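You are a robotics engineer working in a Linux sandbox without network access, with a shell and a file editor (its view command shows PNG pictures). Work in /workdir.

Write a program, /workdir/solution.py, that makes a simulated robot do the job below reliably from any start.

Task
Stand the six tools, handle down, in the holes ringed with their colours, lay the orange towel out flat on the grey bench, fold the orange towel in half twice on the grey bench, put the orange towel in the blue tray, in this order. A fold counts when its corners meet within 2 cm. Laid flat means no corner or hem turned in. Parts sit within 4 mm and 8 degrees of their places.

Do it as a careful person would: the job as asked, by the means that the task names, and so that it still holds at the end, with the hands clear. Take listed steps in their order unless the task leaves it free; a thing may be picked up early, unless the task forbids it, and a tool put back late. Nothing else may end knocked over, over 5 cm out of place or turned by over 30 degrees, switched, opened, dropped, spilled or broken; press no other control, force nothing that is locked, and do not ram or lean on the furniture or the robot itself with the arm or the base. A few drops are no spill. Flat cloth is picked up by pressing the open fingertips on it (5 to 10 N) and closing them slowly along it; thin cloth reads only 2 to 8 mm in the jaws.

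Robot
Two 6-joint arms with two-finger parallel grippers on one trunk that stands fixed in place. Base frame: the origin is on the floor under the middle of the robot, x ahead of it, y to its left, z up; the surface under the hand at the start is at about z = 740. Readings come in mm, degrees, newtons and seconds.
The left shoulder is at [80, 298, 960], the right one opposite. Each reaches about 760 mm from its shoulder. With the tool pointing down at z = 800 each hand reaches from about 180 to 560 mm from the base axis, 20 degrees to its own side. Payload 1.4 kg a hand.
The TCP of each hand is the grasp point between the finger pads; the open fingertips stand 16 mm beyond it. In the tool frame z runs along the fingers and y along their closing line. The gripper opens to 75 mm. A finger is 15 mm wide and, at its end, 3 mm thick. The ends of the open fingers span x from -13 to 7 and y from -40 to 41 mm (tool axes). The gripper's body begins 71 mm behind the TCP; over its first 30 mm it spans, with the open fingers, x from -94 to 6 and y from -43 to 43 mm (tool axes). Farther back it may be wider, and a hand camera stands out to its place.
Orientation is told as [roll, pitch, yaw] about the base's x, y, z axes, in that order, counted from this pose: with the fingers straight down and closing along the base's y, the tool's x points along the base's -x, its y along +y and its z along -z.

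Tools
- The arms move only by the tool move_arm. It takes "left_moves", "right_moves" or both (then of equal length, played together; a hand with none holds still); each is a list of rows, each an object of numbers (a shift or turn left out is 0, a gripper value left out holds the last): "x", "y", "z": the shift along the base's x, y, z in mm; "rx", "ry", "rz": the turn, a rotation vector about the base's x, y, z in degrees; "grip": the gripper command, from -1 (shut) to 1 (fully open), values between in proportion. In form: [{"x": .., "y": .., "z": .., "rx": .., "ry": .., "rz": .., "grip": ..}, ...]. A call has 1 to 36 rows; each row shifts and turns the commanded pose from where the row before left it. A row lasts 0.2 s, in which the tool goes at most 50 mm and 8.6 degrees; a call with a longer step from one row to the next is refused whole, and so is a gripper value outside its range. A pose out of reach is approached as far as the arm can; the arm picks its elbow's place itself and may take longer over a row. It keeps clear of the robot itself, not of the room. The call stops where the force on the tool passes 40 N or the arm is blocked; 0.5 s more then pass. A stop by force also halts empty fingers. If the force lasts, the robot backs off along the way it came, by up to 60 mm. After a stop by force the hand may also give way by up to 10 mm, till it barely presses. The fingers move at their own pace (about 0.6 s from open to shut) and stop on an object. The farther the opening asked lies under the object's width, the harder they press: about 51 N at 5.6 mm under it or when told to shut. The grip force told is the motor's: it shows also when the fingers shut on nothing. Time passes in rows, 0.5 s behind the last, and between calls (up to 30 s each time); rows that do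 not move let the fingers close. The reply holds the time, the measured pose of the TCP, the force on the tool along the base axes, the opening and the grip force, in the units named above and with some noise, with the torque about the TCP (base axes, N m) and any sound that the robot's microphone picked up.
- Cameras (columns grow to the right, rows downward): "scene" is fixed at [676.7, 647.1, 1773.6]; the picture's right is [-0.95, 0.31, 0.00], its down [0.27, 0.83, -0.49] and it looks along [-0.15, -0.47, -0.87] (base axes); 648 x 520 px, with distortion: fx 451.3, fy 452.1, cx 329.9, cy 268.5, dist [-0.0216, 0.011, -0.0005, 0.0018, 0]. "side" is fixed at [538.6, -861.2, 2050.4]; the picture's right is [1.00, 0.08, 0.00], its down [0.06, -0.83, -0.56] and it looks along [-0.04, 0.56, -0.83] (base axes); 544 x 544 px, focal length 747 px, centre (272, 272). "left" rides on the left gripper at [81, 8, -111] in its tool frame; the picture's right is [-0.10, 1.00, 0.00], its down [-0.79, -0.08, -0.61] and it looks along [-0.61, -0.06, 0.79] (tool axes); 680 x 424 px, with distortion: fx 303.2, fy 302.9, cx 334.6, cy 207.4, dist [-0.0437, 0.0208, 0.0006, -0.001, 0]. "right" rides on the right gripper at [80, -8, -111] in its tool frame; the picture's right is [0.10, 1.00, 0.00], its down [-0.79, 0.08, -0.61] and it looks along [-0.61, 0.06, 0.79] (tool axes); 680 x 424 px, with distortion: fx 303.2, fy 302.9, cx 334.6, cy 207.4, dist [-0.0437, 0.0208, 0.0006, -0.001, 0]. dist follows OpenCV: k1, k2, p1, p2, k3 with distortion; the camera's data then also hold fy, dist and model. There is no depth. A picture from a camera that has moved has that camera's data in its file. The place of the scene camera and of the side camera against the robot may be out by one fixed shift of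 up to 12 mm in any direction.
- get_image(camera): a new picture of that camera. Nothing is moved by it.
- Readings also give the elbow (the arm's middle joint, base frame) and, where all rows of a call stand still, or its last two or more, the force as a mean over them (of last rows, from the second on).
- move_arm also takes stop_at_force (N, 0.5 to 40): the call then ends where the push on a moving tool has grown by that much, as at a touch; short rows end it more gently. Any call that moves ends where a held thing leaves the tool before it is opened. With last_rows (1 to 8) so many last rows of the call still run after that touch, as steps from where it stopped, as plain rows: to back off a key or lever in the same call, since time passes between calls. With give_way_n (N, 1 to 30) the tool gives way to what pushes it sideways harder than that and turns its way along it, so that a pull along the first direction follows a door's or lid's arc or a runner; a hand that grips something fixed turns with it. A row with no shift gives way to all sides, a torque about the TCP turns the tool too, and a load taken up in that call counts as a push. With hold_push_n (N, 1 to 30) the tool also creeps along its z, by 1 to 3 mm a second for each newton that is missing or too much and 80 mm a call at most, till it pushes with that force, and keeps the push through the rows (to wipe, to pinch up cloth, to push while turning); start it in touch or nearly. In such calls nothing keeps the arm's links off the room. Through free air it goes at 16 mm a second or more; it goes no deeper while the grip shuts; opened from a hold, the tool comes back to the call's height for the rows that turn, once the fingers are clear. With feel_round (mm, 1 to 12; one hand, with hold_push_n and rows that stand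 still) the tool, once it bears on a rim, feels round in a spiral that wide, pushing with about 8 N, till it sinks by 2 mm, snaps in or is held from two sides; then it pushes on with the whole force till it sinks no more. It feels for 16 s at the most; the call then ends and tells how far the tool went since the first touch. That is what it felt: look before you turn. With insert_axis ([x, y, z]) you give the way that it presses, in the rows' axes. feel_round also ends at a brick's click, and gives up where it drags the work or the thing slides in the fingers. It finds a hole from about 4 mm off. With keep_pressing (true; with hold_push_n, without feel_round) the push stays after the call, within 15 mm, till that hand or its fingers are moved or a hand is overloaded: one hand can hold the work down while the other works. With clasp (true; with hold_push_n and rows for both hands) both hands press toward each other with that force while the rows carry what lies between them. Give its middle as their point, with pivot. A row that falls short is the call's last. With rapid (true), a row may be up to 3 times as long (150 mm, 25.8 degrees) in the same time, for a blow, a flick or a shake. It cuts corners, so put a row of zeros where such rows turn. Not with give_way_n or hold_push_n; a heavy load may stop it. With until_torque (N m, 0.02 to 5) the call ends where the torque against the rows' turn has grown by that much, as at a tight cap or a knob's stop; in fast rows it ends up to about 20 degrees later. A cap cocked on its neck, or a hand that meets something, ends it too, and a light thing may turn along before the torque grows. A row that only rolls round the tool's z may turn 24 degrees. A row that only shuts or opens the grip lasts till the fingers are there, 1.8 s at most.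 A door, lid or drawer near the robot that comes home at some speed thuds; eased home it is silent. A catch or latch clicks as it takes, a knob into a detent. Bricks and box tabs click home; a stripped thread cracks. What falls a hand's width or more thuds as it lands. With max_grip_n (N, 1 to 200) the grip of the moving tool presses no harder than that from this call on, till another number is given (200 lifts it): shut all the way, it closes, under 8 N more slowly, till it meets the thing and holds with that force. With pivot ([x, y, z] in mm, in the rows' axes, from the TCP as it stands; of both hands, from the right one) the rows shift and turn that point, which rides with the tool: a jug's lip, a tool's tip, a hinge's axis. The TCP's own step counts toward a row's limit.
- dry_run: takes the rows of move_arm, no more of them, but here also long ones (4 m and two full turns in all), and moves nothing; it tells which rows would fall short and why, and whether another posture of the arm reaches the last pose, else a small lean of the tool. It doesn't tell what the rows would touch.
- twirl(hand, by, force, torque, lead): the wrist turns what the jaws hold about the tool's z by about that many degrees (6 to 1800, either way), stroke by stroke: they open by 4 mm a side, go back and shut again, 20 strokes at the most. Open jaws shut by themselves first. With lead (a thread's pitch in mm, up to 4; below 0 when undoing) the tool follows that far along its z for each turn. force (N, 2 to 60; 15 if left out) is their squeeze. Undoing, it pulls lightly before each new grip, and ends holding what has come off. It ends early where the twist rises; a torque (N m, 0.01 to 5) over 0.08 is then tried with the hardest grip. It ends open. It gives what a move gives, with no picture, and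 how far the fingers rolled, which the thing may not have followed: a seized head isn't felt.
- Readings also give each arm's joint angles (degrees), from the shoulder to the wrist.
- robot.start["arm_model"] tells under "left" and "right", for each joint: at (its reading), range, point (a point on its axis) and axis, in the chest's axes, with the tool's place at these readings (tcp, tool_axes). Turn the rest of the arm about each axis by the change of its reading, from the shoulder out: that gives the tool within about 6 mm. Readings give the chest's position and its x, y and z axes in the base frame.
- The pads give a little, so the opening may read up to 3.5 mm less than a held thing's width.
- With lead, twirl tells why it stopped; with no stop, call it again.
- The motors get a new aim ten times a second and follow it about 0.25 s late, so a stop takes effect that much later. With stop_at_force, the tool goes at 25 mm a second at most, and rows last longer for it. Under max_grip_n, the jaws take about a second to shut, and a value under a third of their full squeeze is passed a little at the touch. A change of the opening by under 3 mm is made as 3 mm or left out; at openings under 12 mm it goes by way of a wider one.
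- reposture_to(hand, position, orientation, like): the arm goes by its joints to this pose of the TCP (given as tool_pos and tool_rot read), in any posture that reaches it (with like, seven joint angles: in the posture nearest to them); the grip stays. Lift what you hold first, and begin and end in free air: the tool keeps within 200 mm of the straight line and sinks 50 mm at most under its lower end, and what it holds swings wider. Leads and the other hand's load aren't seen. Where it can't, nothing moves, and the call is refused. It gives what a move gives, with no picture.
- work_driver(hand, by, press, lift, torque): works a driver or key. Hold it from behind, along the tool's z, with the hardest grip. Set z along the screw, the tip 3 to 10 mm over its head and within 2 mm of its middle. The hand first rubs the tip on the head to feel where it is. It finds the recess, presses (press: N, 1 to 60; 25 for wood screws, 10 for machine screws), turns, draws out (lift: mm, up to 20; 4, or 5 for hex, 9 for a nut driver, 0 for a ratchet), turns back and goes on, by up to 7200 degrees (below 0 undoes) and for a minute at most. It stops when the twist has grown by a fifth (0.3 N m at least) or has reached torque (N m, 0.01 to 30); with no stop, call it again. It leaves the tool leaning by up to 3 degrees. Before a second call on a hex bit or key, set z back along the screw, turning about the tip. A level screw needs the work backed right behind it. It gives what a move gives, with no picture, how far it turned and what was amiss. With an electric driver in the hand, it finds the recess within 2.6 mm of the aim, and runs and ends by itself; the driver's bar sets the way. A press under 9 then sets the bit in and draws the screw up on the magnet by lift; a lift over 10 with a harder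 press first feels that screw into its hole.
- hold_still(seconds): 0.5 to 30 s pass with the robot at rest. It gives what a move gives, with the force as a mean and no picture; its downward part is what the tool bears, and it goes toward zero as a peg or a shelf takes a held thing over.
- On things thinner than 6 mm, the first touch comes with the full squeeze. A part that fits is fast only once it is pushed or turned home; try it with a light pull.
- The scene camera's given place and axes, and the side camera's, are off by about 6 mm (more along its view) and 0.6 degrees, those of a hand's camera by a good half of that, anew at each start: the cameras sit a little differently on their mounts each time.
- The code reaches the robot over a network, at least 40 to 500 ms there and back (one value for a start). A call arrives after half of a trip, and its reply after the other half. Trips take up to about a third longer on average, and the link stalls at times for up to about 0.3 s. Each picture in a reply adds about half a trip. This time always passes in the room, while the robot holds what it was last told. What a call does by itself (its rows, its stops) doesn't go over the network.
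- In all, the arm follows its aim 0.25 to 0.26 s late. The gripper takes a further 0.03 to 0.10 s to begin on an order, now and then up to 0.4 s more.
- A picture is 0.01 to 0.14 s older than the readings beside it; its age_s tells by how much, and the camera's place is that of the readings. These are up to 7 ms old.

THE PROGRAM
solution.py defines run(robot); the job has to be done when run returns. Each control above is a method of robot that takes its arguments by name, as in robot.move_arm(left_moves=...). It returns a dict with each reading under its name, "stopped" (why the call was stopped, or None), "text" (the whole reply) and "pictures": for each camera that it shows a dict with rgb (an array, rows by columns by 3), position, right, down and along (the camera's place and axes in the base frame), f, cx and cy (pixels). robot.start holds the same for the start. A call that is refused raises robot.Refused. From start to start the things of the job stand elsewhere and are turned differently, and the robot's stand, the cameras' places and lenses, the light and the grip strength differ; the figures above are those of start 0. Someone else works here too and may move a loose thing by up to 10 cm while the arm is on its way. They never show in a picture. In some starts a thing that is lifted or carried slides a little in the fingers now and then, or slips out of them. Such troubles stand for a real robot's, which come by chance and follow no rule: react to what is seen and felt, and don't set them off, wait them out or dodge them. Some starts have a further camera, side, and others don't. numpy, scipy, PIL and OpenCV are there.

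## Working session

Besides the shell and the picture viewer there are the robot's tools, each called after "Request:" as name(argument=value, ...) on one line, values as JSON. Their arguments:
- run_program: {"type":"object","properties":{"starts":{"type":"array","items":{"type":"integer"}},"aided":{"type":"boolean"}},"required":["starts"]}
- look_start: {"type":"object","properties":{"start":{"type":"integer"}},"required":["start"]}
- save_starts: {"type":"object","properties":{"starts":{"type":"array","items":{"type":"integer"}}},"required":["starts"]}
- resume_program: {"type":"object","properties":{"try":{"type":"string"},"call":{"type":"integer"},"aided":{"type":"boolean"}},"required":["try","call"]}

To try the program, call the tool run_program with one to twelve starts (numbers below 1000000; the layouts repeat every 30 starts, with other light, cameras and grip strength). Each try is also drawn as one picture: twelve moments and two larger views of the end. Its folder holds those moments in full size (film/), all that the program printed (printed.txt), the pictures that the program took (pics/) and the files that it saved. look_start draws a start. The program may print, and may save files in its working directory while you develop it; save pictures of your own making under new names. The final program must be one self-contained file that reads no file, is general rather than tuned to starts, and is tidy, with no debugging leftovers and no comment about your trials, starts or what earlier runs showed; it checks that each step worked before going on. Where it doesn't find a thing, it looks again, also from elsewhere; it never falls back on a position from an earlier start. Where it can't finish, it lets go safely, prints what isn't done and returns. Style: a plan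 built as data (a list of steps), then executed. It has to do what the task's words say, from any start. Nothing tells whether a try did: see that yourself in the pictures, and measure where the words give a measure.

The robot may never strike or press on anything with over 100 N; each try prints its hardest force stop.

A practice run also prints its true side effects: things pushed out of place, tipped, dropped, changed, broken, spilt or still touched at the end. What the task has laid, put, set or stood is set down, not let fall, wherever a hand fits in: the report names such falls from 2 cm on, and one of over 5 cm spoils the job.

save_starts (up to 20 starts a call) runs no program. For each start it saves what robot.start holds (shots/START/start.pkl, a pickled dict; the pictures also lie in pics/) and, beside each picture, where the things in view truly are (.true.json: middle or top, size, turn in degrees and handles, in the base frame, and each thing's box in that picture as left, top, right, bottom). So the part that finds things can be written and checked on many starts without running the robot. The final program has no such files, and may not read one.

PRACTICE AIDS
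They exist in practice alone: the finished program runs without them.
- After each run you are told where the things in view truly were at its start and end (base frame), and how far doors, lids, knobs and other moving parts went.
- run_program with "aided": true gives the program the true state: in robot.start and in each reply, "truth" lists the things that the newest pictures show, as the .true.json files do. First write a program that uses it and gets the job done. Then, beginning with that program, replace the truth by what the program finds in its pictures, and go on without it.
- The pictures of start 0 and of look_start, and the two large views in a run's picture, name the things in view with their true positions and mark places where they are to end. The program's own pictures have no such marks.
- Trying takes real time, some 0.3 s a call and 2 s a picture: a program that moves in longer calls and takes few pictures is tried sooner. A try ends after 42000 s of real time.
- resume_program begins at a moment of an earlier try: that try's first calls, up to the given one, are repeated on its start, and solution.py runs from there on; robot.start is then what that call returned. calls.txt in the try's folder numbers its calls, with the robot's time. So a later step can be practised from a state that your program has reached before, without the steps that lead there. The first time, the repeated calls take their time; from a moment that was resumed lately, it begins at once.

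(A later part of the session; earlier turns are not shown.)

```bash
cd /workdir; cat dev/src/60_tools.py
```

```text
# ---------------------------------------------------------------- standing the tools
# A handle is given as (end, axis): the middle of its free end, and the direction from there to the head.

GRASP_LEAN, GRASP_OPENING, LET_GO_OPENING = 22.0, 34.0, 26.0
# A handle that meets the near rim slides in as the wrist yields, one on the far rim jams: so aim a little short.
HOLE_AIM = np.array([-0.6, 0.0, 0.0])


def handle_in(frame, handle):
    return frame[0] + frame[1] @ handle[0], frame[1] @ handle[1]


def handle_scores(views, colour, ends, axes, first=2.0):
    """For each of many handles, how well the views show its colour on it, from first on, and none around it: 1 at best."""
    s = np.arange(first, HANDLE_LENGTH - 1, 3.0)
    total = count = 0
    for view in views:
        mask = cv2.GaussianBlur(colour_mask(view, colour).astype(np.float32), (0, 0), 0.8)
        side = unit(np.cross(axes, ends - view.pose[0]))[:, None]

        def amount(image, stations, offsets):
            return sum(sample(image, view.project(ends[:, None] + stations[:, None] * axes[:, None] + o * side)).sum(1) for o in offsets) / len(offsets)

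        shown = amount(view.free, s, (-3.5, 0, 3.5))
        beyond = np.array([-3.0, -6, -9, HANDLE_LENGTH + 4, HANDLE_LENGTH + 8])[0 if first < 5 else 3:]
        total = total + 1.5 * amount(mask, s, (-3.5, 0, 3.5)) - 0.5 * shown - amount(mask, s, (-10, 10)) - amount(mask, beyond, (0,))
        count = count + shown
    return total / max(count.max(), 8)


def fit_handle(views, colour, handle, frame, spread, with_end=True):
    """Fits a handle to the edges in the views; spread tells its freedom in the frame's axes. Also tells the share of edges that agree."""
    middle = handle[0] + HANDLE_LENGTH / 2 * handle[1]

    def trial(x):
        axis = turn(frame @ x[3:]) @ handle[1]
        return middle + frame @ x[:3] - HANDLE_LENGTH / 2 * axis, axis

    def edges_in(view, x):
        outline = Outline()
        outline.handle(*trial(x), view.pose[0], colour, 20, with_end)
        return outline.arrays()

    x = np.zeros(6)
    for reach in (7, 4, 3, 2):
        matches = [match_edges(view, view.pose, edges_in(view, x), reach, reach > 2) for view in views]

        def misfit(y):
            across = np.concatenate([((view.project(edges_in(view, y)[0][found]) - uv) * normal).sum(1)
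                                     for view, (uv, normal, found) in zip(views, matches)]) / max(reach / 5, 0.5)
            return np.concatenate([np.sign(across) * np.sqrt(np.log1p(across ** 2)), y / spread])

        solved = least_squares(misfit, x, method='lm', max_nfev=60)
        x = solved.x
    in_view = sum(view.sees(edges_in(view, x)[0]).sum() for view in views)
    return trial(x), (abs(solved.fun[:-6]) < 1.3).sum() / max(in_view, 20)


def lying_handle(views, colour, middle, yaw):
    """The handle that lies near this middle and heading, from two views or more, with its score."""
    rng = np.random.default_rng(0)
    mean, spread = np.array([*middle, yaw, 0.0]), np.array([9, 9, 12, 6, 7.0])
    for _ in range(6):
        x = mean + spread * rng.standard_normal((1200, 5))
        axes = np.column_stack([np.cos(np.radians(x[:, 3])), np.sin(np.radians(x[:, 3])), np.tan(np.radians(x[:, 4]))])
        axes = unit(axes)
        scores = handle_scores(views, colour, x[:, :3] - HANDLE_LENGTH / 2 * axes, axes)
        elite = x[np.argsort(scores)[-40:]]
        mean, spread = elite.mean(0), 1.3 * elite.std(0) + 0.2
    k = scores.argmax()
    middle, axis = x[k, :3], axes[k]

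    def head_shows(way):
        line = middle + np.outer(np.arange(4.0, 32, 2) + HANDLE_LENGTH / 2, way)
        side = 17 * unit(np.cross(way, UP))
        shown = [sample(v.lab, v.project(np.array([line - side / 6, line, line + side / 6, line - side, line + side]))) for v in views]
        return np.mean([length(s[:3, None] - s[None, 3:]).min(1).mean() for s in shown])

    axis = max((axis, -axis), key=head_shows)
    return fit_handle(views, colour, (middle - HANDLE_LENGTH / 2 * axis, axis), np.eye(3), np.full(6, 3.0))[0], scores[k]


def find_fixtures(scene):
    """Looks for the stand and the board anew; returns the views."""
    rig, board, stand = scene.rig, scene.board, scene.stand
    withdraw(rig)
    views = [rig.look(name) for name in rig.fixed]
    found = set()
    for fixture, shift, swerve in ((stand, 0, 20), (board, 0, -20), (stand, -90, 40), (stand, 90, -30)):
        if fixture not in found:
            view = look_at(rig, rig.left, fixture.to_base(fixture.middle + [0, shift, 0]), 360, swerve)
            if view:
                views.append(view)
                if stand.anchor(view, [level_pose(*search_stand(view, stand.rings))]):
                    found.add(stand)
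                if board.anchor(view, [stand.pose, level_pose(*search_board(view)[:2])]):
                    found.add(board)
    if stand not in found:
        raise Failure('the stand is not in view')
    return views


def find_tool(scene, colour, views):
    """Finds a tool that is not where it was, first roughly by the given views and then from close by."""
    rig, board = scene.rig, scene.board
    board.lying.pop(colour, None)
    plan = Plan((120, -200), (860, 560), 4.0)
    for further in ((), ((350, 50), (600, 50), (350, 430), (600, 430))):
        views = views + [view for xy in further for view in [look_at(rig, rig.left, at_height(xy, BENCH), 400)] if view]
        marks = [[(s, 0, 0) for s in np.linspace(-48, 48, 13)]]
        layers = {z: standing_out(plan, views, [colour], z, 1.0) for z in (7, 19, 31, 43)}
        for _ in range(3):
            (score, xy, yaw), z = max(((best_match(plan, [layer], marks, range(0, 180, 8)), z) for z, layer in layers.items()), key=lambda b: b[0][0])
            middle = at_height(xy, BENCH + z)
            close = [view for swerve in (-40, 40) for view in [look_at(rig, rig.left, middle, 270, swerve)] if view]
            if len(close) == 2:
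                handle, score = lying_handle(close, colour, middle, yaw)
                LOG('  candidate', middle, yaw, score, handle[0], handle[1] * 57.3)
                if score > 0.5:
                    board.lying[colour] = handle_in(undo(board.pose), handle)
                    return
            for layer in layers.values():
                layer[length(plan.xy - xy) < 40] = 0
    raise Failure('it is nowhere to be seen')


def plan_grasp(scene, colour, handle, stations):
    """The hand's pose that takes this handle with most room and reach, with the camera toward the handle's end; or None."""
    end, axis = handle
    level = along(heading(axis))
    points = np.vstack([gripper_points(GRASP_OPENING), gripper_points(2 * HANDLE_RADIUS)])
    best = (-4.0, None)
    for roll in (0, -8, 8, -16, 16, -24, 24, -34, 34):
        tilt = swing_onto(level, axis) @ turn(roll * level)
        R = tilt @ hand_axes(heading(axis), -GRASP_LEAN)
        for station in stations:
            for height in (4, 7, 10, 12):
                pose = end + station * axis + height * tilt @ UP, R
                reach = min(scene.rig.left.slack(raised(pose, up)) for up in (0, 60))
                if reach > 2:
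                    room = scene.clearance(pose[0] + points @ R.T, but=colour)
                    merit = min(room, 3.5) + 0.2 * min(reach, 10) - 0.03 * abs(roll) - 0.3 * height + 0.06 * (station - stations[0])
                    best = max(best, (merit, pose, room, reach, roll, station, height), key=lambda b: b[0])
    LOG('  grasp', best[0], *best[2:])
    return best[1]


def holds_tool(arm):
    return 7 < arm.width < 16


def take_tool(scene, colour):
    """Picks up a lying tool; returns its handle in the hand's frame."""
    rig, board, arm = scene.rig, scene.board, scene.rig.left
    end, axis = handle = handle_in(board.pose, board.lying[colour])
    grasp = (plan_grasp(scene, colour, handle, (50, 56, 62, 68))
             or plan_grasp(scene, colour, (end + HANDLE_LENGTH * axis, -axis), (48, 54, 60)))
    if grasp is None:
        raise Failure('the hand cannot get at it')
    held = handle_in(undo(grasp), handle)
    hover = raised(grasp, 55)
    above = at_height(hover[0], max(hover[0][2] + 40, min(arm.pose[0][2], BENCH + 170))), hover[1]
    rig.move({arm: [above], rig.right: [rest_pose(rig.right)]}, straight=False, openings={arm: GRASP_OPENING}, rest=0)
    rig.move({arm: [hover]}, rest=3)
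    view = rig.look('left')
    if abs(board.lying[colour][0] - board.in_notch(colour)[0]).max() < 8:
        handle = handle_in(board.anchor(view) or board.pose, board.lying[colour])
    seen, share = fit_handle([view], colour, handle, rz(heading(axis)), np.array([8, 3, 0.5, 0.3, 0.3, 2.0]))
    score = handle_scores([view], colour, seen[0][None], seen[1][None])[0]
    LOG('  lying', seen[0] - handle[0], seen[1] * 57.3, share, score)
    if share < 0.6 or score < 0.35:
        raise Failure('it has moved')
    R = swing_onto(axis, seen[1]) @ grasp[1]
    grasp = seen[0] - R @ held[0], R
    rig.move({arm: [raised(grasp, 25)]}, speed=90, rest=2)
    rig.settle({arm: raised(grasp, 25)}, 2.0, weights=(1, 1, 0.4))
    rig.move({arm: [grasp]}, speed=50, rest=2)
    LOG('  settled', rig.settle({arm: grasp}, 1.3), arm.pose[0] - grasp[0])
    rig.grip([arm], [24, 16, 0], rest=2)
    end, axis = handle_in(undo(arm.pose), seen)
    del board.lying[colour]
    rig.move({arm: [raised(grasp, 25)]}, speed=60, rest=0)
    if not holds_tool(arm):
        raise Failure('it is not in the fingers')
    return end * [1, 0, 1], unit(axis * [1, 0, 1])


def lay_tool_back(scene, colour, held):
    """Lays the held tool into its notch and lets go."""
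    rig, board, arm = scene.rig, scene.board, scene.rig.left
    end, axis = handle_in(board.pose, board.in_notch(colour))
    R = hand_axes(heading(axis) + (180 if held[1][0] > 0 else 0), -GRASP_LEAN)
    R = swing_onto(R @ held[1], axis) @ R
    R = max((turn(roll * axis) @ R for roll in (0, -12, 12, -24, 24)), key=lambda R: min(arm.slack((end - R @ held[0], R)), 8))
    goal = end + 2 * UP - R @ held[0], R
    rig.move({arm: [raised(arm.pose, max(BENCH + 150 - arm.pose[0][2], 0)), raised(goal, 110)]}, straight=False, rest=0)
    for height in (25, 0):
        rig.move({arm: [raised(goal, height)]}, speed=70, rest=2)
        rig.settle({arm: raised(goal, height)}, 2.0, tries=2)
    rig.grip([arm], [18, GRASP_OPENING], rest=2)
    rig.move({arm: [raised(goal, 70)]})
    board.lying[colour] = board.in_notch(colour)


def watching_pose(scene, colour):
    """Where the right hand sees a hole from the side, past the tools that stand."""
    stand, arm = scene.stand, scene.rig.right
    target, R = stand.to_base(stand.hole(colour) + 20 * UP), hand_axes(stand.yaw + 58, 50)
    poses = [(target - distance * R @ unit([-0.43, 0, 0.9]) - R @ arm.mount()[0], R) for distance in range(300, 520, 20)]
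    return next((pose for pose in poses if arm.slack(pose) > 5), rest_pose(arm))


def upright_pose(held, end):
    """The hand's pose, in the stand's frame, that holds the tool upright with its handle's end at this place."""
    R = hand_axes(0, 90 - GRASP_LEAN)
    R = swing_onto(R @ held[1], UP) @ R
    return end - R @ held[0], R


def measure_held(scene, colour, held):
    """Looks at the held tool with both hands; returns its handle in the hand's frame, and the stand's frame if the left hand saw it."""
    rig, stand, arm = scene.rig, scene.stand, scene.rig.left
    views = [rig.look('right'), rig.look('left')]
    if not holds_tool(arm):
        raise Failure('it has slipped out of the fingers')
    DUMP('held', ([copy.deepcopy(v) for v in views], stand, held, colour, arm))
    aside = stand.anchor(views[0])
    if aside is None:
        raise Failure('the stand has moved')
    frame = stand.anchor(views[1])
    views[0].pose = chain(frame or aside, chain(undo(aside), views[0].pose))
    parts = [arm.pose[0] + part @ arm.pose[1].T for part in gripper_parts(arm.width + 2)]
    ring = stand.to_base([stand.hole(colour) + (RING_RADIUS + 1) * along(a) for a in range(0, 360, 30)])
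    views[0].hide(parts + [ring])
    views[1].hide([np.vstack(parts[3:6] + parts[8:11]), ring])
    slips = np.array([(angle, slide) for angle in range(-30, 31, 2) for slide in range(-30, 31, 2)])
    ends, axes = np.array([handle_in((arm.pose[0], arm.pose[1] @ ry(a)), (held[0] + s * held[1], held[1])) for a, s in slips]).transpose(1, 0, 2)
    scores = handle_scores(views, colour, ends, axes) - 0.002 * abs(slips).sum(1)
    k = scores.argmax()
    seen, share = fit_handle(views, colour, (ends[k], axes[k]), arm.pose[1], np.array([3, 1.5, 3, 1.5, 4, 1.5]))
    found = handle_in(undo(arm.pose), seen)
    over = handle_in(undo(frame or aside), seen)
    LOG('  measured', scores[k], share, found[0], found[1] * 57.3, 'over hole', over[0] - stand.hole(colour), over[1] * 57.3, frame is None)
    if scores[k] < 0.25:
        raise Failure('it does not sit in the fingers as it should')
    return found, frame


def aim_at_hole(scene, colour, held):
    """Looks and corrects until the handle's end is just over its hole."""
    rig, stand, arm = scene.rig, scene.stand, scene.rig.left
    aim = stand.hole(colour) + HOLE_AIM
    for attempt in range(7):
        held, seen = measure_held(scene, colour, held)
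        frame = seen or stand.pose
        end, axis = handle_in(undo(frame), handle_in(arm.pose, held))
        miss = end - aim
        near = length(axis[:2]) < 0.04 and miss[2] < 12
        if seen and near and abs(miss[0]) < 1.8 + 0.1 * attempt and abs(miss[1]) < 1.0 + 0.1 * attempt:
            break
        goal = chain(frame, upright_pose(held, aim + 6 * UP))
        fine = near and length(miss[:2]) < 5
        if not fine:
            rig.move({arm: [raised(goal, max(miss[2] - 14, 0)), goal]}, speed=50, rest=2)
        rig.settle({arm: goal}, 0.7 if fine else 1.0, held[0], (1, 1, 0.4), swing=not fine)
    return held, frame


def lower_into_hole(scene, colour, held, frame):
    """Lowers the handle to the bottom of the hole, as far as the hand has room; tells whether it went in."""
    rig, arm = scene.rig, scene.rig.left
    aim, above = scene.stand.hole(colour) + HOLE_AIM, arm.pose

    def miss():
        return handle_in(undo(frame), handle_in(arm.pose, held))[0] - aim

    def pose_at(ahead, depth):
        return above[0] + frame[1] @ [ahead - first[0], 0, -depth - first[2]], above[1]

    first = miss()
    for ahead, depth in ((0, 8), (-3, 9), (0, 13)):
        rig.move({arm: [pose_at(ahead, depth)]}, speed=25, rest=2)
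        LOG('  down', depth, miss(), arm.force)
        if miss()[2] < -5.5:
            break
    else:
        rig.move({arm: [raised(above, 3)]}, speed=40, rest=2)
        return False
    points = gripper_points(LET_GO_OPENING) @ above[1].T
    deepest = next((d for d in np.arange(HOLE_DEPTH - 1, 18, -1) if scene.clearance(pose_at(0, d)[0] + points) > 2.5), 18)
    for depth in (17, deepest):
        rig.move({arm: [pose_at(0.4, depth)]}, speed=25, rest=2)
    LOG('  down', depth, miss(), arm.force)
    return miss()[2] < -12


def put_in_hole(scene, colour, held):
    """Turns the held tool upright, sets it down in its hole, and backs away."""
    rig, stand, arm = scene.rig, scene.stand, scene.rig.left
    hole, watch = stand.hole(colour), watching_pose(scene, colour)
    rig.move({arm: [raised(arm.pose, max(BENCH + 115 - arm.pose[0][2], 0))] + [stand.placed(upright_pose(held, hole + way)) for way in ([-65, 0, 50], 25 * UP)],
              rig.right: [rig.right.pose, pose_between(rig.right.pose, watch, 0.6), watch]}, speed=120, rest=3)
    for _ in range(4):
        held, frame = aim_at_hole(scene, colour, held)
        if lower_into_hole(scene, colour, held, frame):
            break
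    else:
        raise Failure('it does not go into its hole')
    rig.grip([arm], [17, LET_GO_OPENING], rest=2)
    (p, R), back = arm.pose, -along(stand.yaw)
    rig.move({arm: [(p + 35 * back + 16 * UP, R), (p + 70 * back + 70 * UP, R)]}, speed=70, rest=1)


def stands_in_hole(scene, colour, view):
    frame = scene.stand.anchor(view)
    if frame is None:
        return False
    end, axis = handle_in(frame, scene.stand.in_hole(colour))
    axes = unit(axis + [(x, y, 0) for x in (-0.03, 0, 0.03) for y in (-0.03, 0, 0.03)])
    score = handle_scores([view], colour, np.tile(end, (len(axes), 1)), axes, HOLE_DEPTH + 4).max()
    LOG('  STANDS', colour, score, [(o['tilt'], o['foot_top_z'][0]) for n, o in _STATE['truth'].items() if n.startswith(colour + ' ') and 'tray' not in n])
    return score > 0.5


def stand_tool(scene, colour, trouble=None):
    """Stands one tool in its hole, looking for things anew whenever they are not as expected."""
    rig, arm = scene.rig, scene.rig.left
    held = None
    for attempt in range(6):
        try:
            if trouble:
                views = find_fixtures(scene)
                if held and not holds_tool(arm):
                    held = None
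                if held and attempt >= 3:
                    held = lay_tool_back(scene, colour, held)
                if not held:
                    rig.move({arm: [rest_pose(arm)], rig.right: [watching_pose(scene, colour)]}, straight=False, openings={arm: FULL_OPENING}, rest=3)
                    if stands_in_hole(scene, colour, rig.look('right')):
                        break
                    rig.move({rig.right: [rest_pose(rig.right)]}, straight=False)
                    find_tool(scene, colour, views)
            held = held or take_tool(scene, colour)
            if held[1][0] > 0:
                held = lay_tool_back(scene, colour, held)
                held = take_tool(scene, colour)
            put_in_hole(scene, colour, held)
            held = None
            if stands_in_hole(scene, colour, rig.look('right')):
                break
            raise Failure('it does not stand in its hole')
        except TROUBLES as failure:
            trouble = failure
            LOG('TROUBLE', colour, failure, '' if isinstance(failure, Failure) else traceback.format_exc())
    else:
        if held and holds_tool(arm):
            lay_tool_back(scene, colour, held)
        raise trouble
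    scene.stand.filled.add(colour)


def check_tools(scene):
    """Looks whether all tools still stand, and sees to those that do not seem to."""
    rig, stand = scene.rig, scene.stand
    middle = min(COLOURS, key=lambda colour: abs(stand.hole(colour)[1]))
    travel(scene, {rig.left: rest_pose(rig.left), rig.right: watching_pose(scene, middle)})
    view = rig.look('right')
    for colour in [colour for colour in COLOURS if not stands_in_hole(scene, colour, view)]:
        stand.filled.discard(colour)
        stand_tool(scene, colour, Failure('it does not stand any more'))
```

```bash
cd /workdir; grep -n -A40 "black" runs/083_start121/log.txt | sed -n 1,70p | cut -c1-220; for s in 121 131 136 124 130 134 132 133 123 125 128 138; do echo == $s; grep -n -B6 -m1 "TROUBLE black" runs/083_start$s/log.txt | cut -c1-200; done
```

```text
71: 190.6 #107 STEP stand the black tool in its hole
72- 190.6 #107   grasp 4.08 3.1 13.28 0 68 7
73- 197.9 #110    anchor Board left 67 0.69 [-0.4  0.  -1.2]
74- 197.9 #110   lying [1.3 0.  0.1] [ -8.9 -56.6   0.1] 0.67 0.34
75: 197.9 #110 TROUBLE black it has moved 
76- 210.6 #116    anchor Stand left 110 0.93 [0.1 4.6 2.4]
77- 210.6 #116    anchor Board left 28 0.78 [1.1 3.5 0.3]
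78- 216.9 #118    anchor Stand right 86 0.75 [ 2.6 -6.7 -2.1]
79: 216.9 #118   STANDS black -0.5 [(90, 762.0)]
80- 231.1 #123   candidate [556. 244. 771.] 80 0.42 [564.4 298.7 770.4] [ -8.9 -56.6   0.8]
81- 241.6 #127   candidate [668. 228. 759.] 80 -0.37 [690.2 271.8 703.6] [-11.  -54.1  15.4]
82- 268.5 #139   candidate [556. 244. 771.] 80 0.44 [563.9 298.9 770.7] [ -8.8 -56.6   0.8]
83: 268.5 #139 TROUBLE black it is nowhere to be seen 
84- 279.5 #145    anchor Stand left 106 0.95 [-2.6  6.7  2. ]
85- 279.5 #145    anchor Board left 12 1.0 None
86- 284.0 #147    anchor Stand left 75 0.96 [-0.6 -5.1  0.2]
87- 284.0 #147    anchor Board left 62 0.93 [-0.9 -1.   1.2]
88- 289.8 #149    anchor Stand right 86 0.75 [ 2.3 -0.8 -2.4]
89: 289.8 #149   STANDS black -0.5 [(90, 762.0)]
90- 304.0 #154   candidate [556. 244. 771.] 80 0.42 [564.2 299.  771.3] [ -8.8 -56.6   0.5]
91- 331.2 #166   candidate [556. 244. 771.] 80 0.45 [562.4 297.8 773.3] [ -9.4 -56.5   2.9]
92: 331.2 #166 TROUBLE black it is nowhere to be seen 
93- 341.9 #172    anchor Stand left 105 0.94 [-1.8  5.9  2. ]
94- 341.9 #172    anchor Board left 13 1.0 None
95- 346.4 #174    anchor Stand left 73 0.94 [-0.1 -5.5  0.4]
96- 346.4 #174    anchor Board left 61 0.87 [ 0.3 -0.2  0.2]
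97- 352.3 #176    anchor Stand right 86 0.75 [ 1.3  0.1 -2.2]
98: 352.3 #176   STANDS black -0.5 [(90, 762.0)]
99- 366.6 #181   candidate [556. 244. 771.] 80 0.42 [563.7 298.9 771.3] [ -8.8 -56.6   0.6]
100- 393.1 #193   candidate [556. 244. 771.] 80 0.43 [563.  299.1 770.6] [ -8.8 -56.6   0.6]
101: 393.1 #193 TROUBLE black it is nowhere to be seen 
102- 403.7 #199    anchor Stand left 104 0.94 [-1.4  5.5  2. ]
103- 403.7 #199    anchor Board left 13 1.0 None
104- 408.3 #201    anchor Stand left 75 0.96 [-0.3 -5.6 -0.1]
105- 408.3 #201    anchor Board left 63 0.93 [-0.3  0.  -0.2]
106- 414.4 #203    anchor Stand right 83 0.73 [ 2.3 -1.  -2.1]
107: 414.4 #203   STANDS black -0.5 [(90, 762.0)]
108- 428.7 #208   candidate [556. 244. 771.] 80 0.47 [562.7 299.  771.1] [ -9.  -56.6   1.1]
109- 455.1 #220   candidate [556. 244. 771.] 80 0.43 [563.8 299.1 771.2] [ -8.7 -56.6   0.3]
110: 455.1 #220 TROUBLE black it is nowhere to be seen 
111- 466.1 #226    anchor Stand left 103 0.93 [-2.1  6.7  2.3]
112- 466.1 #226    anchor Board left 13 1.0 None
113- 470.6 #228    anchor Stand left 74 0.95 [-0.2 -5.3 -0.2]
114- 470.6 #228    anchor Board left 63 0.91 [0.1 0.2 0. ]
115- 476.6 #230    anchor Stand right 81 0.71 [ 1.6 -0.4 -2.3]
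116: 476.6 #230   STANDS black -0.5 [(90, 762.0)]
117- 490.8 #235   candidate [556. 244. 771.] 80 0.44 [562.8 298.9 770.4] [ -8.7 -56.6   0.6]
118- 517.6 #247   candidate [556. 244. 771.] 80 0.39 [562.9 299.2 770.8] [ -8.9 -56.6   0.6]
119: 517.6 #247 TROUBLE black it is nowhere to be seen 
120- 517.6 #247 TROUBLE it is nowhere to be seen | [[435,19,743],[503,-89,745],[628,-125,747],[494,34,764]] 0.3 
121: 517.6 #247 checkpoint stand the black tool in its hole
122: 523.6 #249 LEFT ['stand the black tool in its hole', 'stand the blue tool in its hole', 'stand the red tool in its hole', 'lay the towel flat', 'fold the towel in half', 'turn the towel lengthwise', 'fold the towel 
== 121
69- 190.6 #107   STANDS yellow 0.96 [(1, 760.0)]
70- 190.6 #107 checkpoint stand the yellow tool in its hole
71- 190.6 #107 STEP stand the black tool in its hole
72- 190.6 #107   grasp 4.08 3.1 13.28 0 68 7
73- 197.9 #110    anchor Board left 67 0.69 [-0.4  0.  -1.2]
74- 197.9 #110   lying [1.3 0.  0.1] [ -8.9 -56.6   0.1] 0.67 0.34
75: 197.9 #110 TROUBLE black it has moved 
== 131
72- 192.2 #115   STANDS yellow 0.88 [(1, 760.0)]
73- 192.2 #115 checkpoint stand the yellow tool in its hole
74- 192.2 #115 STEP stand the black tool in its hole
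75- 192.2 #115   grasp 3.8 2.28 27.31 0 62 4
76- 198.8 #118    anchor Board left 69 0.79 [-1.1  1.4 -1.6]
77- 198.8 #118   lying [1.  0.1 0.1] [ -6.  -57.    0.2] 0.67 0.32
78: 198.8 #118 TROUBLE black it has moved 
== 136
69- 198.5 #109   STANDS yellow 0.84 [(4, 759.0)]
70- 198.5 #109 checkpoint stand the yellow tool in its hole
71- 198.5 #109 STEP stand the black tool in its hole
72- 198.5 #109   grasp 4.66 4.14 12.46 0 56 4
73- 205.7 #112    anchor Board left 72 0.75 [-1.   0.6 -0. ]
74- 205.7 #112   lying [ 1.2  0.1 -0.2] [ -1.  -57.3   0.1] 0.72 0.34
75: 205.7 #112 TROUBLE black it has moved 
== 124
69- 188.2 #112   STANDS yellow 0.97 [(0, 760.0)]
70- 188.2 #112 checkpoint stand the yellow tool in its hole
71- 188.2 #112 STEP stand the black tool in its hole
72- 188.2 #112   grasp 4.48 4.12 24.53 0 68 7
73- 195.2 #115    anchor Board left 74 0.74 [ 0.   0.3 -2.3]
74- 195.2 #115   lying [1.  0.4 0.1] [  2.9 -57.2  -0.1] 0.7 0.28
75: 195.2 #115 TROUBLE black it has moved 
== 130
69- 182.0 #113   STANDS yellow 0.98 [(0, 760.0)]
70- 182.0 #113 checkpoint stand the yellow tool in its hole
71- 182.0 #113 STEP stand the black tool in its hole
72- 182.0 #113   grasp 4.66 3.85 30.74 0 56 4
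73- 188.6 #116    anchor Board left 67 0.73 [-1.3  1.2 -1. ]
74- 188.6 #116   lying [ 0.8  0.3 -0.1] [  3.7 -57.2   0.1] 0.74 0.29
75: 188.6 #116 TROUBLE black it has moved 
== 134
69- 224.5 #111   STANDS yellow 0.97 [(0, 760.0)]
70- 224.5 #111 checkpoint stand the yellow tool in its hole
71- 224.5 #111 STEP stand the black tool in its hole
72- 224.5 #111   grasp 4.48 4.12 32.72 0 68 7
73- 232.2 #114    anchor Board left 81 0.78 [-0.2  0.4 -2.2]
74- 232.2 #114   lying [1.  0.4 0.1] [  2.  -57.3  -0.1] 0.74 0.29
75: 232.2 #114 TROUBLE black it has moved 
== 132
66- 175.4 #108   STANDS yellow 0.97 [(0, 760.0)]
67- 175.4 #108 checkpoint stand the yellow tool in its hole
68- 175.4 #108 STEP stand the black tool in its hole
69- 175.4 #108   grasp 4.28 3.3 29.79 0 68 7
70- 181.8 #111    anchor Board left 84 0.79 [-0.8 -0.3 -1.9]
71- 181.8 #111   lying [0.8 0.3 0.1] [  1.6 -57.3  -0.1] 0.83 0.26
72: 181.8 #111 TROUBLE black it has moved 
== 133
75- 210.0 #123   STANDS yellow 0.94 [(0, 760.0)]
76- 210.0 #123 checkpoint stand the yellow tool in its hole
77- 210.0 #123 STEP stand the black tool in its hole
78- 210.0 #123   grasp 4.48 4.12 32.39 0 68 7
79- 216.8 #126    anchor Board left 65 0.65 [-0.7 -0.2 -0.6]
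80- 216.8 #126   lying [ 0.8 -0.1 -0.3] [-13.2 -55.8  -0.1] 0.74 0.32
81: 216.8 #126 TROUBLE black it has moved 
== 123
== 125
== 128
== 138
```

```bash
cd /workdir; cat dev/src/10_geometry.py dev/src/20_views.py dev/src/30_board.py
```

```text
import re
from collections import namedtuple
from functools import lru_cache, partial

import cv2
import numpy as np
from scipy.ndimage import gaussian_filter1d
from scipy.optimize import least_squares, linear_sum_assignment
from scipy.spatial.distance import cdist
from scipy.spatial.transform import Rotation

# Lengths are in mm and angles in degrees.

BENCH = 740.0
UP = np.array([0.0, 0.0, 1.0])


class Failure(Exception):
    """A step could not be done."""


TROUBLES = Failure, ValueError  # the fits raise the second where pictures give them too little to go on


# ---------------------------------------------------------------- geometry

def unit(v):
    v = np.asarray(v, float)
    return v / (np.linalg.norm(v, axis=-1, keepdims=True) + 1e-12)


def length(v):
    return np.linalg.norm(v, axis=-1)


def turn(vector):
    return cv2.Rodrigues(np.radians(np.asarray(vector, float)))[0]


def turn_of(R):
    return Rotation.from_matrix(R).as_rotvec(degrees=True)


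def rx(a):
    return turn([a, 0, 0])


def ry(a):
    return turn([0, a, 0])


def rz(a):
    return turn([0, 0, a])


def heading(v):
    return np.degrees(np.arctan2(v[1], v[0]))


def along(a):
    return np.array([np.cos(np.radians(a)), np.sin(np.radians(a)), 0.0])


def wrap(a, period=360.0):
    return (a + period / 2) % period - period / 2


def at_height(p, z):
    return np.array([p[0], p[1], z], float)


def hand_axes(yaw, lean=0.0, roll=0.0):
    """Tool axes with the fingers down, leaning toward the heading yaw and rolled to its left."""
    return rz(yaw) @ rx(roll) @ ry(180 - lean)


def nudged(pose, x):
    """A pose shifted by x[:3] and turned about its own origin by x[3:6]."""
    return pose[0] + x[:3], turn(x[3:6]) @ pose[1]


def chain(a, b):
    """The pose b, given in the frame a, as seen from outside that frame."""
    return a[0] + a[1] @ b[0], a[1] @ b[1]


def undo(pose):
    return -pose[1].T @ pose[0], pose[1].T


def shifted(pose, shift):
    return pose[0] + shift, pose[1]


def raised(pose, height):
    return shifted(pose, height * UP)


def swing_onto(a, b):
    """The least turn that takes the direction a to b."""
    return turn(unit(np.cross(a, b)) * np.degrees(np.arctan2(length(np.cross(a, b)), np.dot(a, b))))


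# ---------------------------------------------------------------- arm kinematics
# Joints, counted alike on both sides: swing, shoulder, elbow, wrist pitch, wrist yaw, wrist roll.

SIDES = {'left': 1, 'right': -1}
UPPER_ARM, FOREARM, WRIST_LINK, SHOULDER_OUT, ELBOW_BEND = 264.0, 252.2, 74.0, 20.0, 13.76
WRIST_TO_TCP = np.array([43.97, 0.0, 166.3])


def arm_base(side):
    return np.array([60.0, 300.0 * side, 960.0])


def arm_chain(side, q):
    """Shoulder, elbow, wrist pitch joint, wrist centre, and the tool's axes."""
    pitch = q[1] + q[2] + q[3]
    a = np.radians([90, q[1], q[1] + q[2] - ELBOW_BEND, pitch])
    links = np.array([SHOULDER_OUT, UPPER_ARM, FOREARM, WRIST_LINK])
    points = arm_base(side) + np.outer(np.cumsum(links * np.sin(a)), along(q[0])) + np.outer(np.cumsum(links * np.cos(a)), UP)
    return points, rz(q[0]) @ ry(pitch) @ rx(q[4]) @ rz(q[5])


def forward(side, q):
    points, R = arm_chain(side, q)
    return points[3] + R @ WRIST_TO_TCP, R


def inverse(side, p, R):
    w = p - R @ WRIST_TO_TCP - arm_base(side)
    swing = heading(w)
    M = rz(-swing) @ R
    pitch = np.degrees(np.arctan2(M[0, 2], M[2, 2])) % 360
    yaw = np.degrees(np.arcsin(np.clip(-M[1, 2], -1, 1)))
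    roll = np.degrees(np.arctan2(M[1, 0], M[1, 1]))
    out = np.hypot(w[0], w[1]) - SHOULDER_OUT - WRIST_LINK * np.sin(np.radians(pitch))
    up = w[2] - WRIST_LINK * np.cos(np.radians(pitch))
    bend = np.arccos(np.clip((out ** 2 + up ** 2 - UPPER_ARM ** 2 - FOREARM ** 2) / (2 * UPPER_ARM * FOREARM), -1, 1))
    shoulder = np.degrees(np.arctan2(out, up) - np.arctan2(FOREARM * np.sin(bend), UPPER_ARM + FOREARM * np.cos(bend)))
    elbow = np.degrees(bend) + ELBOW_BEND
    return np.array([swing, shoulder, elbow, pitch - shoulder - elbow, yaw, roll])


def slack(q):
    """Degrees left to the nearest joint limit, or to a nearly stretched elbow."""
    return min(q[1] + 60, 112 - q[1], q[2] - 24, 170 - q[2], 88 - abs(q[3]), 88 - abs(q[4]), 118 - abs(q[5]))


def jacobian(side, q):
    """Shift (mm) and turn (degrees) of the tool for one degree at each joint."""
    points, R = arm_chain(side, q)
    tcp = points[3] + R @ WRIST_TO_TCP
    across = along(q[0] + 90)
    axes = np.array([UP, across, across, across, R @ rz(-q[5])[:, 0], R[:, 2]])
    pivots = np.array([arm_base(side), *points, points[3]])
    return np.vstack([np.radians(np.cross(axes, tcp - pivots)).T, axes.T])


# ---------------------------------------------------------------- pictures

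def camera_pose(picture):
    u, _, v = np.linalg.svd(np.column_stack([picture['right'], picture['down'], picture['along']]))
    return np.array(picture['position'], float), u @ v


def sample(image, uv):
    """Image values at pixel places; whole numbers are the pixels' corners."""
    uv = np.clip(uv, -1e4, 1e4).astype(np.float32) - 0.5
    return cv2.remap(image, uv[..., 0], uv[..., 1], cv2.INTER_LINEAR)


class View:
    """A picture, with the best known pose of its camera."""

    def __init__(self, name, picture, pose):
        self.name, self.rgb, self.pose = name, picture['rgb'], pose
        self.focal = np.array([picture['f'], picture.get('fy', picture['f'])])
        self.centre = np.array([picture['cx'], picture['cy']])
        self.dist = np.array(picture.get('dist', np.zeros(5)), float)
        self.lab = cv2.cvtColor(self.rgb.astype(np.float32) / 255, cv2.COLOR_RGB2Lab)
        self.free = np.ones(self.rgb.shape[:2], np.float32)

    def project(self, points, pose=None):
        C, R = pose or self.pose
        local = (np.asarray(points, float) - C) @ R
        depth = np.maximum(local[..., 2], 1e-3)
        x, y = local[..., 0] / depth, local[..., 1] / depth
        k1, k2, p1, p2, k3 = self.dist
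        r2 = np.minimum(x * x + y * y, 4)
        s = 1 + r2 * (k1 + r2 * (k2 + r2 * k3))
        bent = np.stack([x * s + 2 * p1 * x * y + p2 * (r2 + 2 * x * x), y * s + p1 * (r2 + 2 * y * y) + 2 * p2 * x * y], -1)
        return bent * self.focal + self.centre

    def rays(self, uv):
        uv = np.asarray(uv, float)
        xy = cv2.undistortPoints(((uv - self.centre) / self.focal).reshape(-1, 1, 2), np.eye(3), self.dist).reshape(uv.shape)
        return unit(np.concatenate([xy, np.ones_like(xy[..., :1])], -1)) @ self.pose[1].T

    def on_level(self, uv, z):
        d = self.rays(uv)
        return self.pose[0] + d * (z - self.pose[0][2]) / np.minimum(d[..., 2:], -1e-3)

    def covered_by(self, parts):
        """The pixels in which these convex parts show."""
        mask = np.zeros(self.free.shape, np.uint8)
        for part in parts:
            if ((part - self.pose[0]) @ self.pose[1][:, 2]).min() > 5:
                cv2.fillConvexPoly(mask, cv2.convexHull(np.round(np.clip(self.project(part), -4000, 4000)).astype(np.int32)), 1)
        return mask > 0

    def hide(self, parts):
        """Marks what lies behind these convex parts as not to be read."""
        self.free[self.covered_by(parts)] = 0

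    def sees(self, points, pose=None):
        return sample(self.free, self.project(points, pose)[None])[0] > 0.99

    def edges(self, points, tangents, reach, pose=None, signs=None):
        """Seeks the picture's edge across each model edge; signs give the expected Lab step along the normal."""
        uv = self.project(points, pose)
        tangent = unit(self.project(points + 0.5 * tangents, pose) - uv)
        normal = tangent[:, ::-1] * [1, -1]
        s = np.arange(-reach - 2, reach + 2.01, 0.5)
        lines = uv[:, None] + s[:, None] * normal[:, None]
        profile = sum(sample(self.lab, lines + k * tangent[:, None]) for k in (-1, 0, 1)) / 3
        slope = 2 * gaussian_filter1d(profile, 1.4, axis=1, order=1)
        strength = length(slope * [0.6, 1, 1]) if signs is None else np.einsum('nsc,nc->ns', slope, signs)
        usable = sample(self.free, lines) > 0.99
        usable[:, 3:-3] &= usable[:, :-6] & usable[:, 6:]
        peaks = (strength[:, 1:-1] >= strength[:, :-2]) & (strength[:, 1:-1] >= strength[:, 2:]) & usable[:, 1:-1]
        merit = np.where(peaks, strength[:, 1:-1] * np.exp(-0.5 * (s[1:-1] / reach) ** 2), 0)[:, 3:-3]
        i, k = np.arange(len(uv)), merit.argmax(1) + 4
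        a, b, c = strength[i, k - 1], strength[i, k], strength[i, k + 1]
        shift = s[k] + 0.25 * (a - c) / np.minimum(a - 2 * b + c, -1e-6)
        found = (merit.max(1) > 0) & (b > 1.5) & usable[:, len(s) // 2]
        return uv + shift[:, None] * normal, normal, found


class Plan:
    """A level grid of square cells on which pictures are laid out as seen from above."""

    def __init__(self, low, high, cell):
        self.low, self.cell = np.array(low[:2], float), cell
        self.shape = tuple(np.ceil((np.array(high[:2]) - self.low) / cell).astype(int) + 1)
        self.xy = self.low + cell * np.stack(np.indices(self.shape), -1)

    def lay(self, view, image, z):
        return sample(image, view.project(np.dstack([self.xy, np.full(self.shape, z)])))

    def index(self, points):
        return (np.asarray(points, float)[..., :2] - self.low) / self.cell

    def read(self, grid, points):
        ij = self.index(points)
        return sample(grid.astype(np.float32), ij[..., ::-1].reshape(-1, ij.shape[-2] if ij.ndim > 1 else 1, 2) + 0.5).reshape(ij.shape[:-1])

    def fill(self, polygon):
        grid = np.zeros(self.shape, np.uint8)
        cv2.fillPoly(grid, [np.round(self.index(polygon)[:, ::-1] * 16).astype(np.int32)], 1, shift=4)
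        return grid > 0


# Hue, its tolerance, and the least saturation of each colour.
HUES = {'red': (2, 10, 0.45), 'yellow': (47, 8, 0.62), 'green': (135, 40, 0.3), 'blue': (212, 22, 0.35),
        'purple': (275, 32, 0.28), 'orange': (20, 11, 0.5)}


def colour_mask(view, colour):
    hsv = cv2.cvtColor(cv2.GaussianBlur(view.rgb, (0, 0), 0.7).astype(np.float32) / 255, cv2.COLOR_RGB2HSV)
    if colour == 'black':
        level = np.percentile(hsv[..., 2], 70)
        return (hsv[..., 2] < 0.42 * level) * (hsv[..., 1] * hsv[..., 2] < 0.09) * view.free
    hue, tolerance, saturation = HUES[colour]
    return ((abs(wrap(hsv[..., 0] - hue)) < tolerance) & (hsv[..., 1] > saturation) & (hsv[..., 2] > 0.1)) * view.free


# ---------------------------------------------------------------- the tool board
# The board's frame lies on the bench under its middle, x toward the stand, y toward the handles' ends.

BOARD_HALF, BOARD_TOP = np.array([170.0, 110.0]), 12.0
STAND_X, STAND_HALF, STAND_TOP = 136.2, np.array([27.0, 104.0]), 52.0
RING_PITCH, RING_RADIUS, HOLE_DEPTH = 34.0, 13.1, 32.0
NOTCH_X, NOTCH_Z = -149.8 + 43.0 * np.arange(6), 30.4
HANDLE_RADIUS, HANDLE_LENGTH, HANDLE_END_Y = 6.5, 110.0, 80.0
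TOOL_LENGTH, HEAD_RADIUS, END_RADIUS = 155.0, 11.0, 4.0
RAIL_Y, RAIL_TOP = (-12.0, 60.0), 28.0
# Direction in Lab space in which each colour stands out from wood, stone and bench.
CONTRAST = {'red': (0, 1, 0), 'yellow': (0.2, 0, 1), 'green': (0, -1, 0), 'blue': (0, 0, -1), 'purple': (0, 0.6, -0.8),
            'black': (-0.6, 0, -0.8), 'wood': (0, 0, 1), 'stone': (1, 0, 0)}
COLOURS = ('red', 'blue', 'yellow', 'green', 'purple', 'black')


def hole_place(index):
    return np.array([STAND_X, (index - 2.5) * RING_PITCH, STAND_TOP])


def board_outline(grow=0.0):
    return np.array([[-1, -1, 0], [1, -1, 0], [1, 1, 0], [-1, 1, 0]]) * np.append(BOARD_HALF + grow, 0)


class Outline:
    """Model edges: points, tangents, the direction into the thing, and its colour contrast."""

    def __init__(self):
        self.rows = []

    def line(self, a, b, count, inward, colour):
        a, b = np.asarray(a, float), np.asarray(b, float)
        for s in (np.arange(count) + 0.5) / count:
            self.rows.append([a + s * (b - a), unit(b - a), inward, CONTRAST[colour]])

    def ring(self, centre, colour):
        for a in np.arange(14) * 360 / 14:
            self.rows.append([centre + RING_RADIUS * along(a), along(a + 90), -along(a), CONTRAST[colour]])

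    def handle(self, end, axis, eye, colour, count=10, with_end=False):
        """The two flanks of a handle, the rim at its ferrule and perhaps its end, as seen from eye."""
        toward = eye - end - (eye - end) @ axis * axis
        near = HANDLE_RADIUS / max(length(toward), 2 * HANDLE_RADIUS)
        toward = unit(toward)
        side = np.cross(axis, toward)
        for sign in (-1, 1):
            normal = near * toward + sign * np.sqrt(1 - near ** 2) * side
            flank = end + HANDLE_RADIUS * normal
            self.line(flank + 6 * axis, flank + (HANDLE_LENGTH - 5) * axis, count, -normal, colour)
        rim = end + HANDLE_LENGTH * axis
        for a in (-0.5, 0.0, 0.5):
            normal = np.cos(a) * toward + np.sin(a) * side
            self.rows.append([rim + HANDLE_RADIUS * normal, np.cross(axis, normal), -axis, CONTRAST[colour]])
            if with_end:
                normal = normal * np.sign((eye - end) @ axis)
                self.rows.append([end + END_RADIUS * normal, np.cross(axis, normal), axis, CONTRAST[colour]])

    def arrays(self):
        return np.array(self.rows, float).reshape(-1, 4, 3).transpose(1, 0, 2)


def board_edges(eye, lying):
    """What a camera at eye sees of the board and of the handles that lie on it."""
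    out = Outline()
    bx, by = BOARD_HALF
    if eye[0] > -bx:
        out.line((-bx, 10 - by, BOARD_TOP), (-bx, by - 10, BOARD_TOP), 14, (1, 0, 0), 'wood')
    for s in (-1, 1):
        if s * eye[1] < by:
            out.line((10 - bx, s * by, BOARD_TOP), (95, s * by, BOARD_TOP), 16, (0, -s, 0), 'wood')
    for colour, (end, axis) in lying.items():
        out.handle(end, axis, eye, colour)
    return out.arrays()


def stand_edges(eye, rings):
    """What a camera at eye sees of the stand and its rings."""
    out = Outline()
    sx, sy = STAND_HALF
    if eye[0] < STAND_X - sx:
        out.line((STAND_X - sx, 6 - sy, BOARD_TOP), (STAND_X - sx, sy - 6, BOARD_TOP), 10, (0, 0, 1), 'stone')
    for s in (-1, 1):
        if s * (eye[0] - STAND_X) < sx:
            out.line((STAND_X + s * sx, 6 - sy, STAND_TOP), (STAND_X + s * sx, sy - 6, STAND_TOP), 14, (-s, 0, 0), 'stone')
        if s * eye[1] < sy:
            out.line((STAND_X + 3 - sx, s * sy, STAND_TOP), (STAND_X + sx - 3, s * sy, STAND_TOP), 6, (0, -s, 0), 'stone')
    for colour, index in rings.items():
        out.ring(hole_place(index) + 0.2 * UP, colour)
    return out.arrays()


def match_edges(view, pose, edges, reach, by_colour):
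    """Picture places and normals of the model edges that were found, and which those are."""
    points, tangents, inward, contrast = edges
    signs = None
    if by_colour:
        uv = view.project(points, pose)
        tangent, inside = view.project(points + tangents, pose) - uv, view.project(points + inward, pose) - uv
        signs = contrast * np.sign(tangent[:, 1] * inside[:, 0] - tangent[:, 0] * inside[:, 1])[:, None]
    uv, normal, found = view.edges(points, tangents, reach, pose, signs)
    return uv[found], normal[found], found


def fit_camera(view, guess, spread, model, reaches):
    """Camera pose in the frame of the model's edges, its information matrix, and the count and share of edges that agree."""
    x = np.zeros(6)
    for reach in reaches:
        pose = nudged(guess, x)
        edges = model(pose[0])
        uv, normal, found = match_edges(view, pose, edges, reach, reach > 3)
        points = edges[0][found]
        noise = max(reach / 5, 0.4)

        def misfit(y):
            across = ((view.project(points, nudged(guess, y)) - uv) * normal).sum(1) / noise
            return np.concatenate([np.sign(across) * np.sqrt(np.log1p(across ** 2)), y / spread])

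        solved = least_squares(misfit, x, method='lm', max_nfev=150)
        x = solved.x
    agree = int((abs(solved.fun[:-6]) < 1.15).sum())
    return nudged(guess, x), solved.jac.T @ solved.jac, agree, agree / max(view.sees(edges[0], nudged(guess, x)).sum(), 1)


def standing_out(plan, views, colours, z, blur):
    """A plan of where these colours show at the height z in narrow patches, by the mean of the views."""
    laid = sum(plan.lay(view, sum(colour_mask(view, c) for c in colours).astype(np.float32), BENCH + z) for view in views)
    laid = laid / np.maximum(sum(plan.lay(view, view.free, BENCH + z) for view in views), min(len(views), 2))
    return cv2.GaussianBlur(laid, (0, 0), blur) - cv2.GaussianBlur(laid, (0, 0), 5)


def best_match(plan, layers, marks, yaws):
    """The score, place and heading at which the layers are highest under their marks."""
    best = (-np.inf, None, None)
    for yaw in yaws:
        score = 0
        for layer, points in zip(layers, marks):
            kernel = np.zeros((97, 97), np.float32)
            np.add.at(kernel, tuple(np.round((np.array(points) @ rz(yaw).T)[:, :2] / plan.cell + 48).astype(int).T), 1)
            score = score + cv2.filter2D(layer, -1, kernel, borderType=cv2.BORDER_CONSTANT)
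        k = np.unravel_index(score.argmax(), score.shape)
        best = max(best, (score[k], plan.xy[k], yaw), key=lambda b: b[0])
    return best


def search_board(view):
    """Rough place and heading of the board, and a score from 0 to 1, by the row of handles and the row of rings."""
    plan = Plan((100, -250), (900, 700), 4.0)
    layers = [standing_out(plan, [view], COLOURS[:-1], z, blur) for z, blur in ((NOTCH_Z, 1.3), (STAND_TOP, 1.5))]
    marks = [[(x, y, 0) for x in NOTCH_X[:-1] for y in np.linspace(-24, 72, 7)], [hole_place(k) for k in range(6) for _ in range(4)]]
    score, xy, yaw = best_match(plan, layers, marks, range(-60, 61, 3))
    return xy, yaw, score / 22


def search_stand(view, rings):
    """Rough place and heading of the stand's frame, by its rings in their order."""
    plan = Plan((100, -250), (900, 700), 4.0)
    layers = [standing_out(plan, [view], [colour], STAND_TOP, 1.0) for colour in COLOURS[:-1]]
    marks = [[hole_place(rings[colour]) + 10 * along(a) for a in range(0, 360, 45)] for colour in COLOURS[:-1]]
    return best_match(plan, layers, marks, range(-75, 76, 3))[1:]


def align_colours(view, pose, marks, reach=70):
    """The camera's pose, turned so that the points marked for each colour fall on that colour."""
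    layers = {}
    for colour in marks:
        mask = colour_mask(view, colour).astype(np.float32)
        layers[colour] = cv2.GaussianBlur(mask, (0, 0), 2.0) - cv2.GaussianBlur(mask, (0, 0), 9.0)
    shifts = np.stack(np.meshgrid(*[np.arange(-reach, reach + 1, 2.0)] * 2), -1).reshape(-1, 1, 2)
    best = (-np.inf, None, None)
    for roll in (0, -2, 2, -4, 4, -6, 6):
        rolled = pose[0], pose[1] @ rz(roll)
        score = sum(np.sqrt(np.maximum(sample(layers[c], view.project(points, rolled) + shifts).mean(1), 0)) for c, points in marks.items())
        best = max(best, (score.max(), rolled, shifts[score.argmax()]), key=lambda b: b[0])
    points = np.vstack(list(marks.values()))
    rays = view.rays(view.project(points, best[1]) + best[2]) @ view.pose[1]
    return pose[0], Rotation.align_vectors(unit(points - pose[0]), rays)[0].as_matrix()


def read_colours(view, xy, yaw):
    """For each colour but black, how much of it shows in each notch and on each ring."""
    notches = [[(x + dx, y, NOTCH_Z) for dx in (-4, 0, 4) for y in np.linspace(-20, 70, 8)] for x in NOTCH_X]
    rings = [[hole_place(k) + r * along(a) for r in (8, 11) for a in range(0, 360, 30)] for k in range(6)]
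    spots = view.project(np.array(notches + rings) @ rz(yaw).T + at_height(xy, BENCH))
    return np.array([sample(colour_mask(view, c).astype(np.float32), spots).mean(1) for c in COLOURS[:-1]])


def assign_colours(amounts):
    """The place of each colour among six; black is where no other is."""
    return dict(zip(COLOURS, linear_sum_assignment(np.vstack([amounts, np.zeros(6)]), maximize=True)[1].tolist()))


def find_fingertips(views):
    """The tips of the two open fingers: what stays dark through several pictures of one hand."""
    grey = np.percentile([v.rgb[140:235].max(2).astype(np.float32) for v in views], 80, axis=0)
    tips = []
    for u0, u1 in ((215, 305), (365, 465)):
        crop = cv2.resize(grey[:, u0:u1], None, fx=4, fy=4, interpolation=cv2.INTER_CUBIC)
        dark = crop < (np.percentile(crop[-40:], 15) + np.percentile(crop[:120], 15)) / 2
        labels = cv2.connectedComponents(cv2.morphologyEx(dark.astype(np.uint8), cv2.MORPH_OPEN, np.ones((5, 5))))[1]
        v, u = np.nonzero(labels == np.bincount(labels[-8:].ravel(), minlength=2)[1:].argmax() + 1)
        if not len(v):
            return None
        tips.append([u0 + (u[v < v.min() + 16].mean() + 0.5) / 4, 140 + v.min() / 4])
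    return np.array(tips)
```

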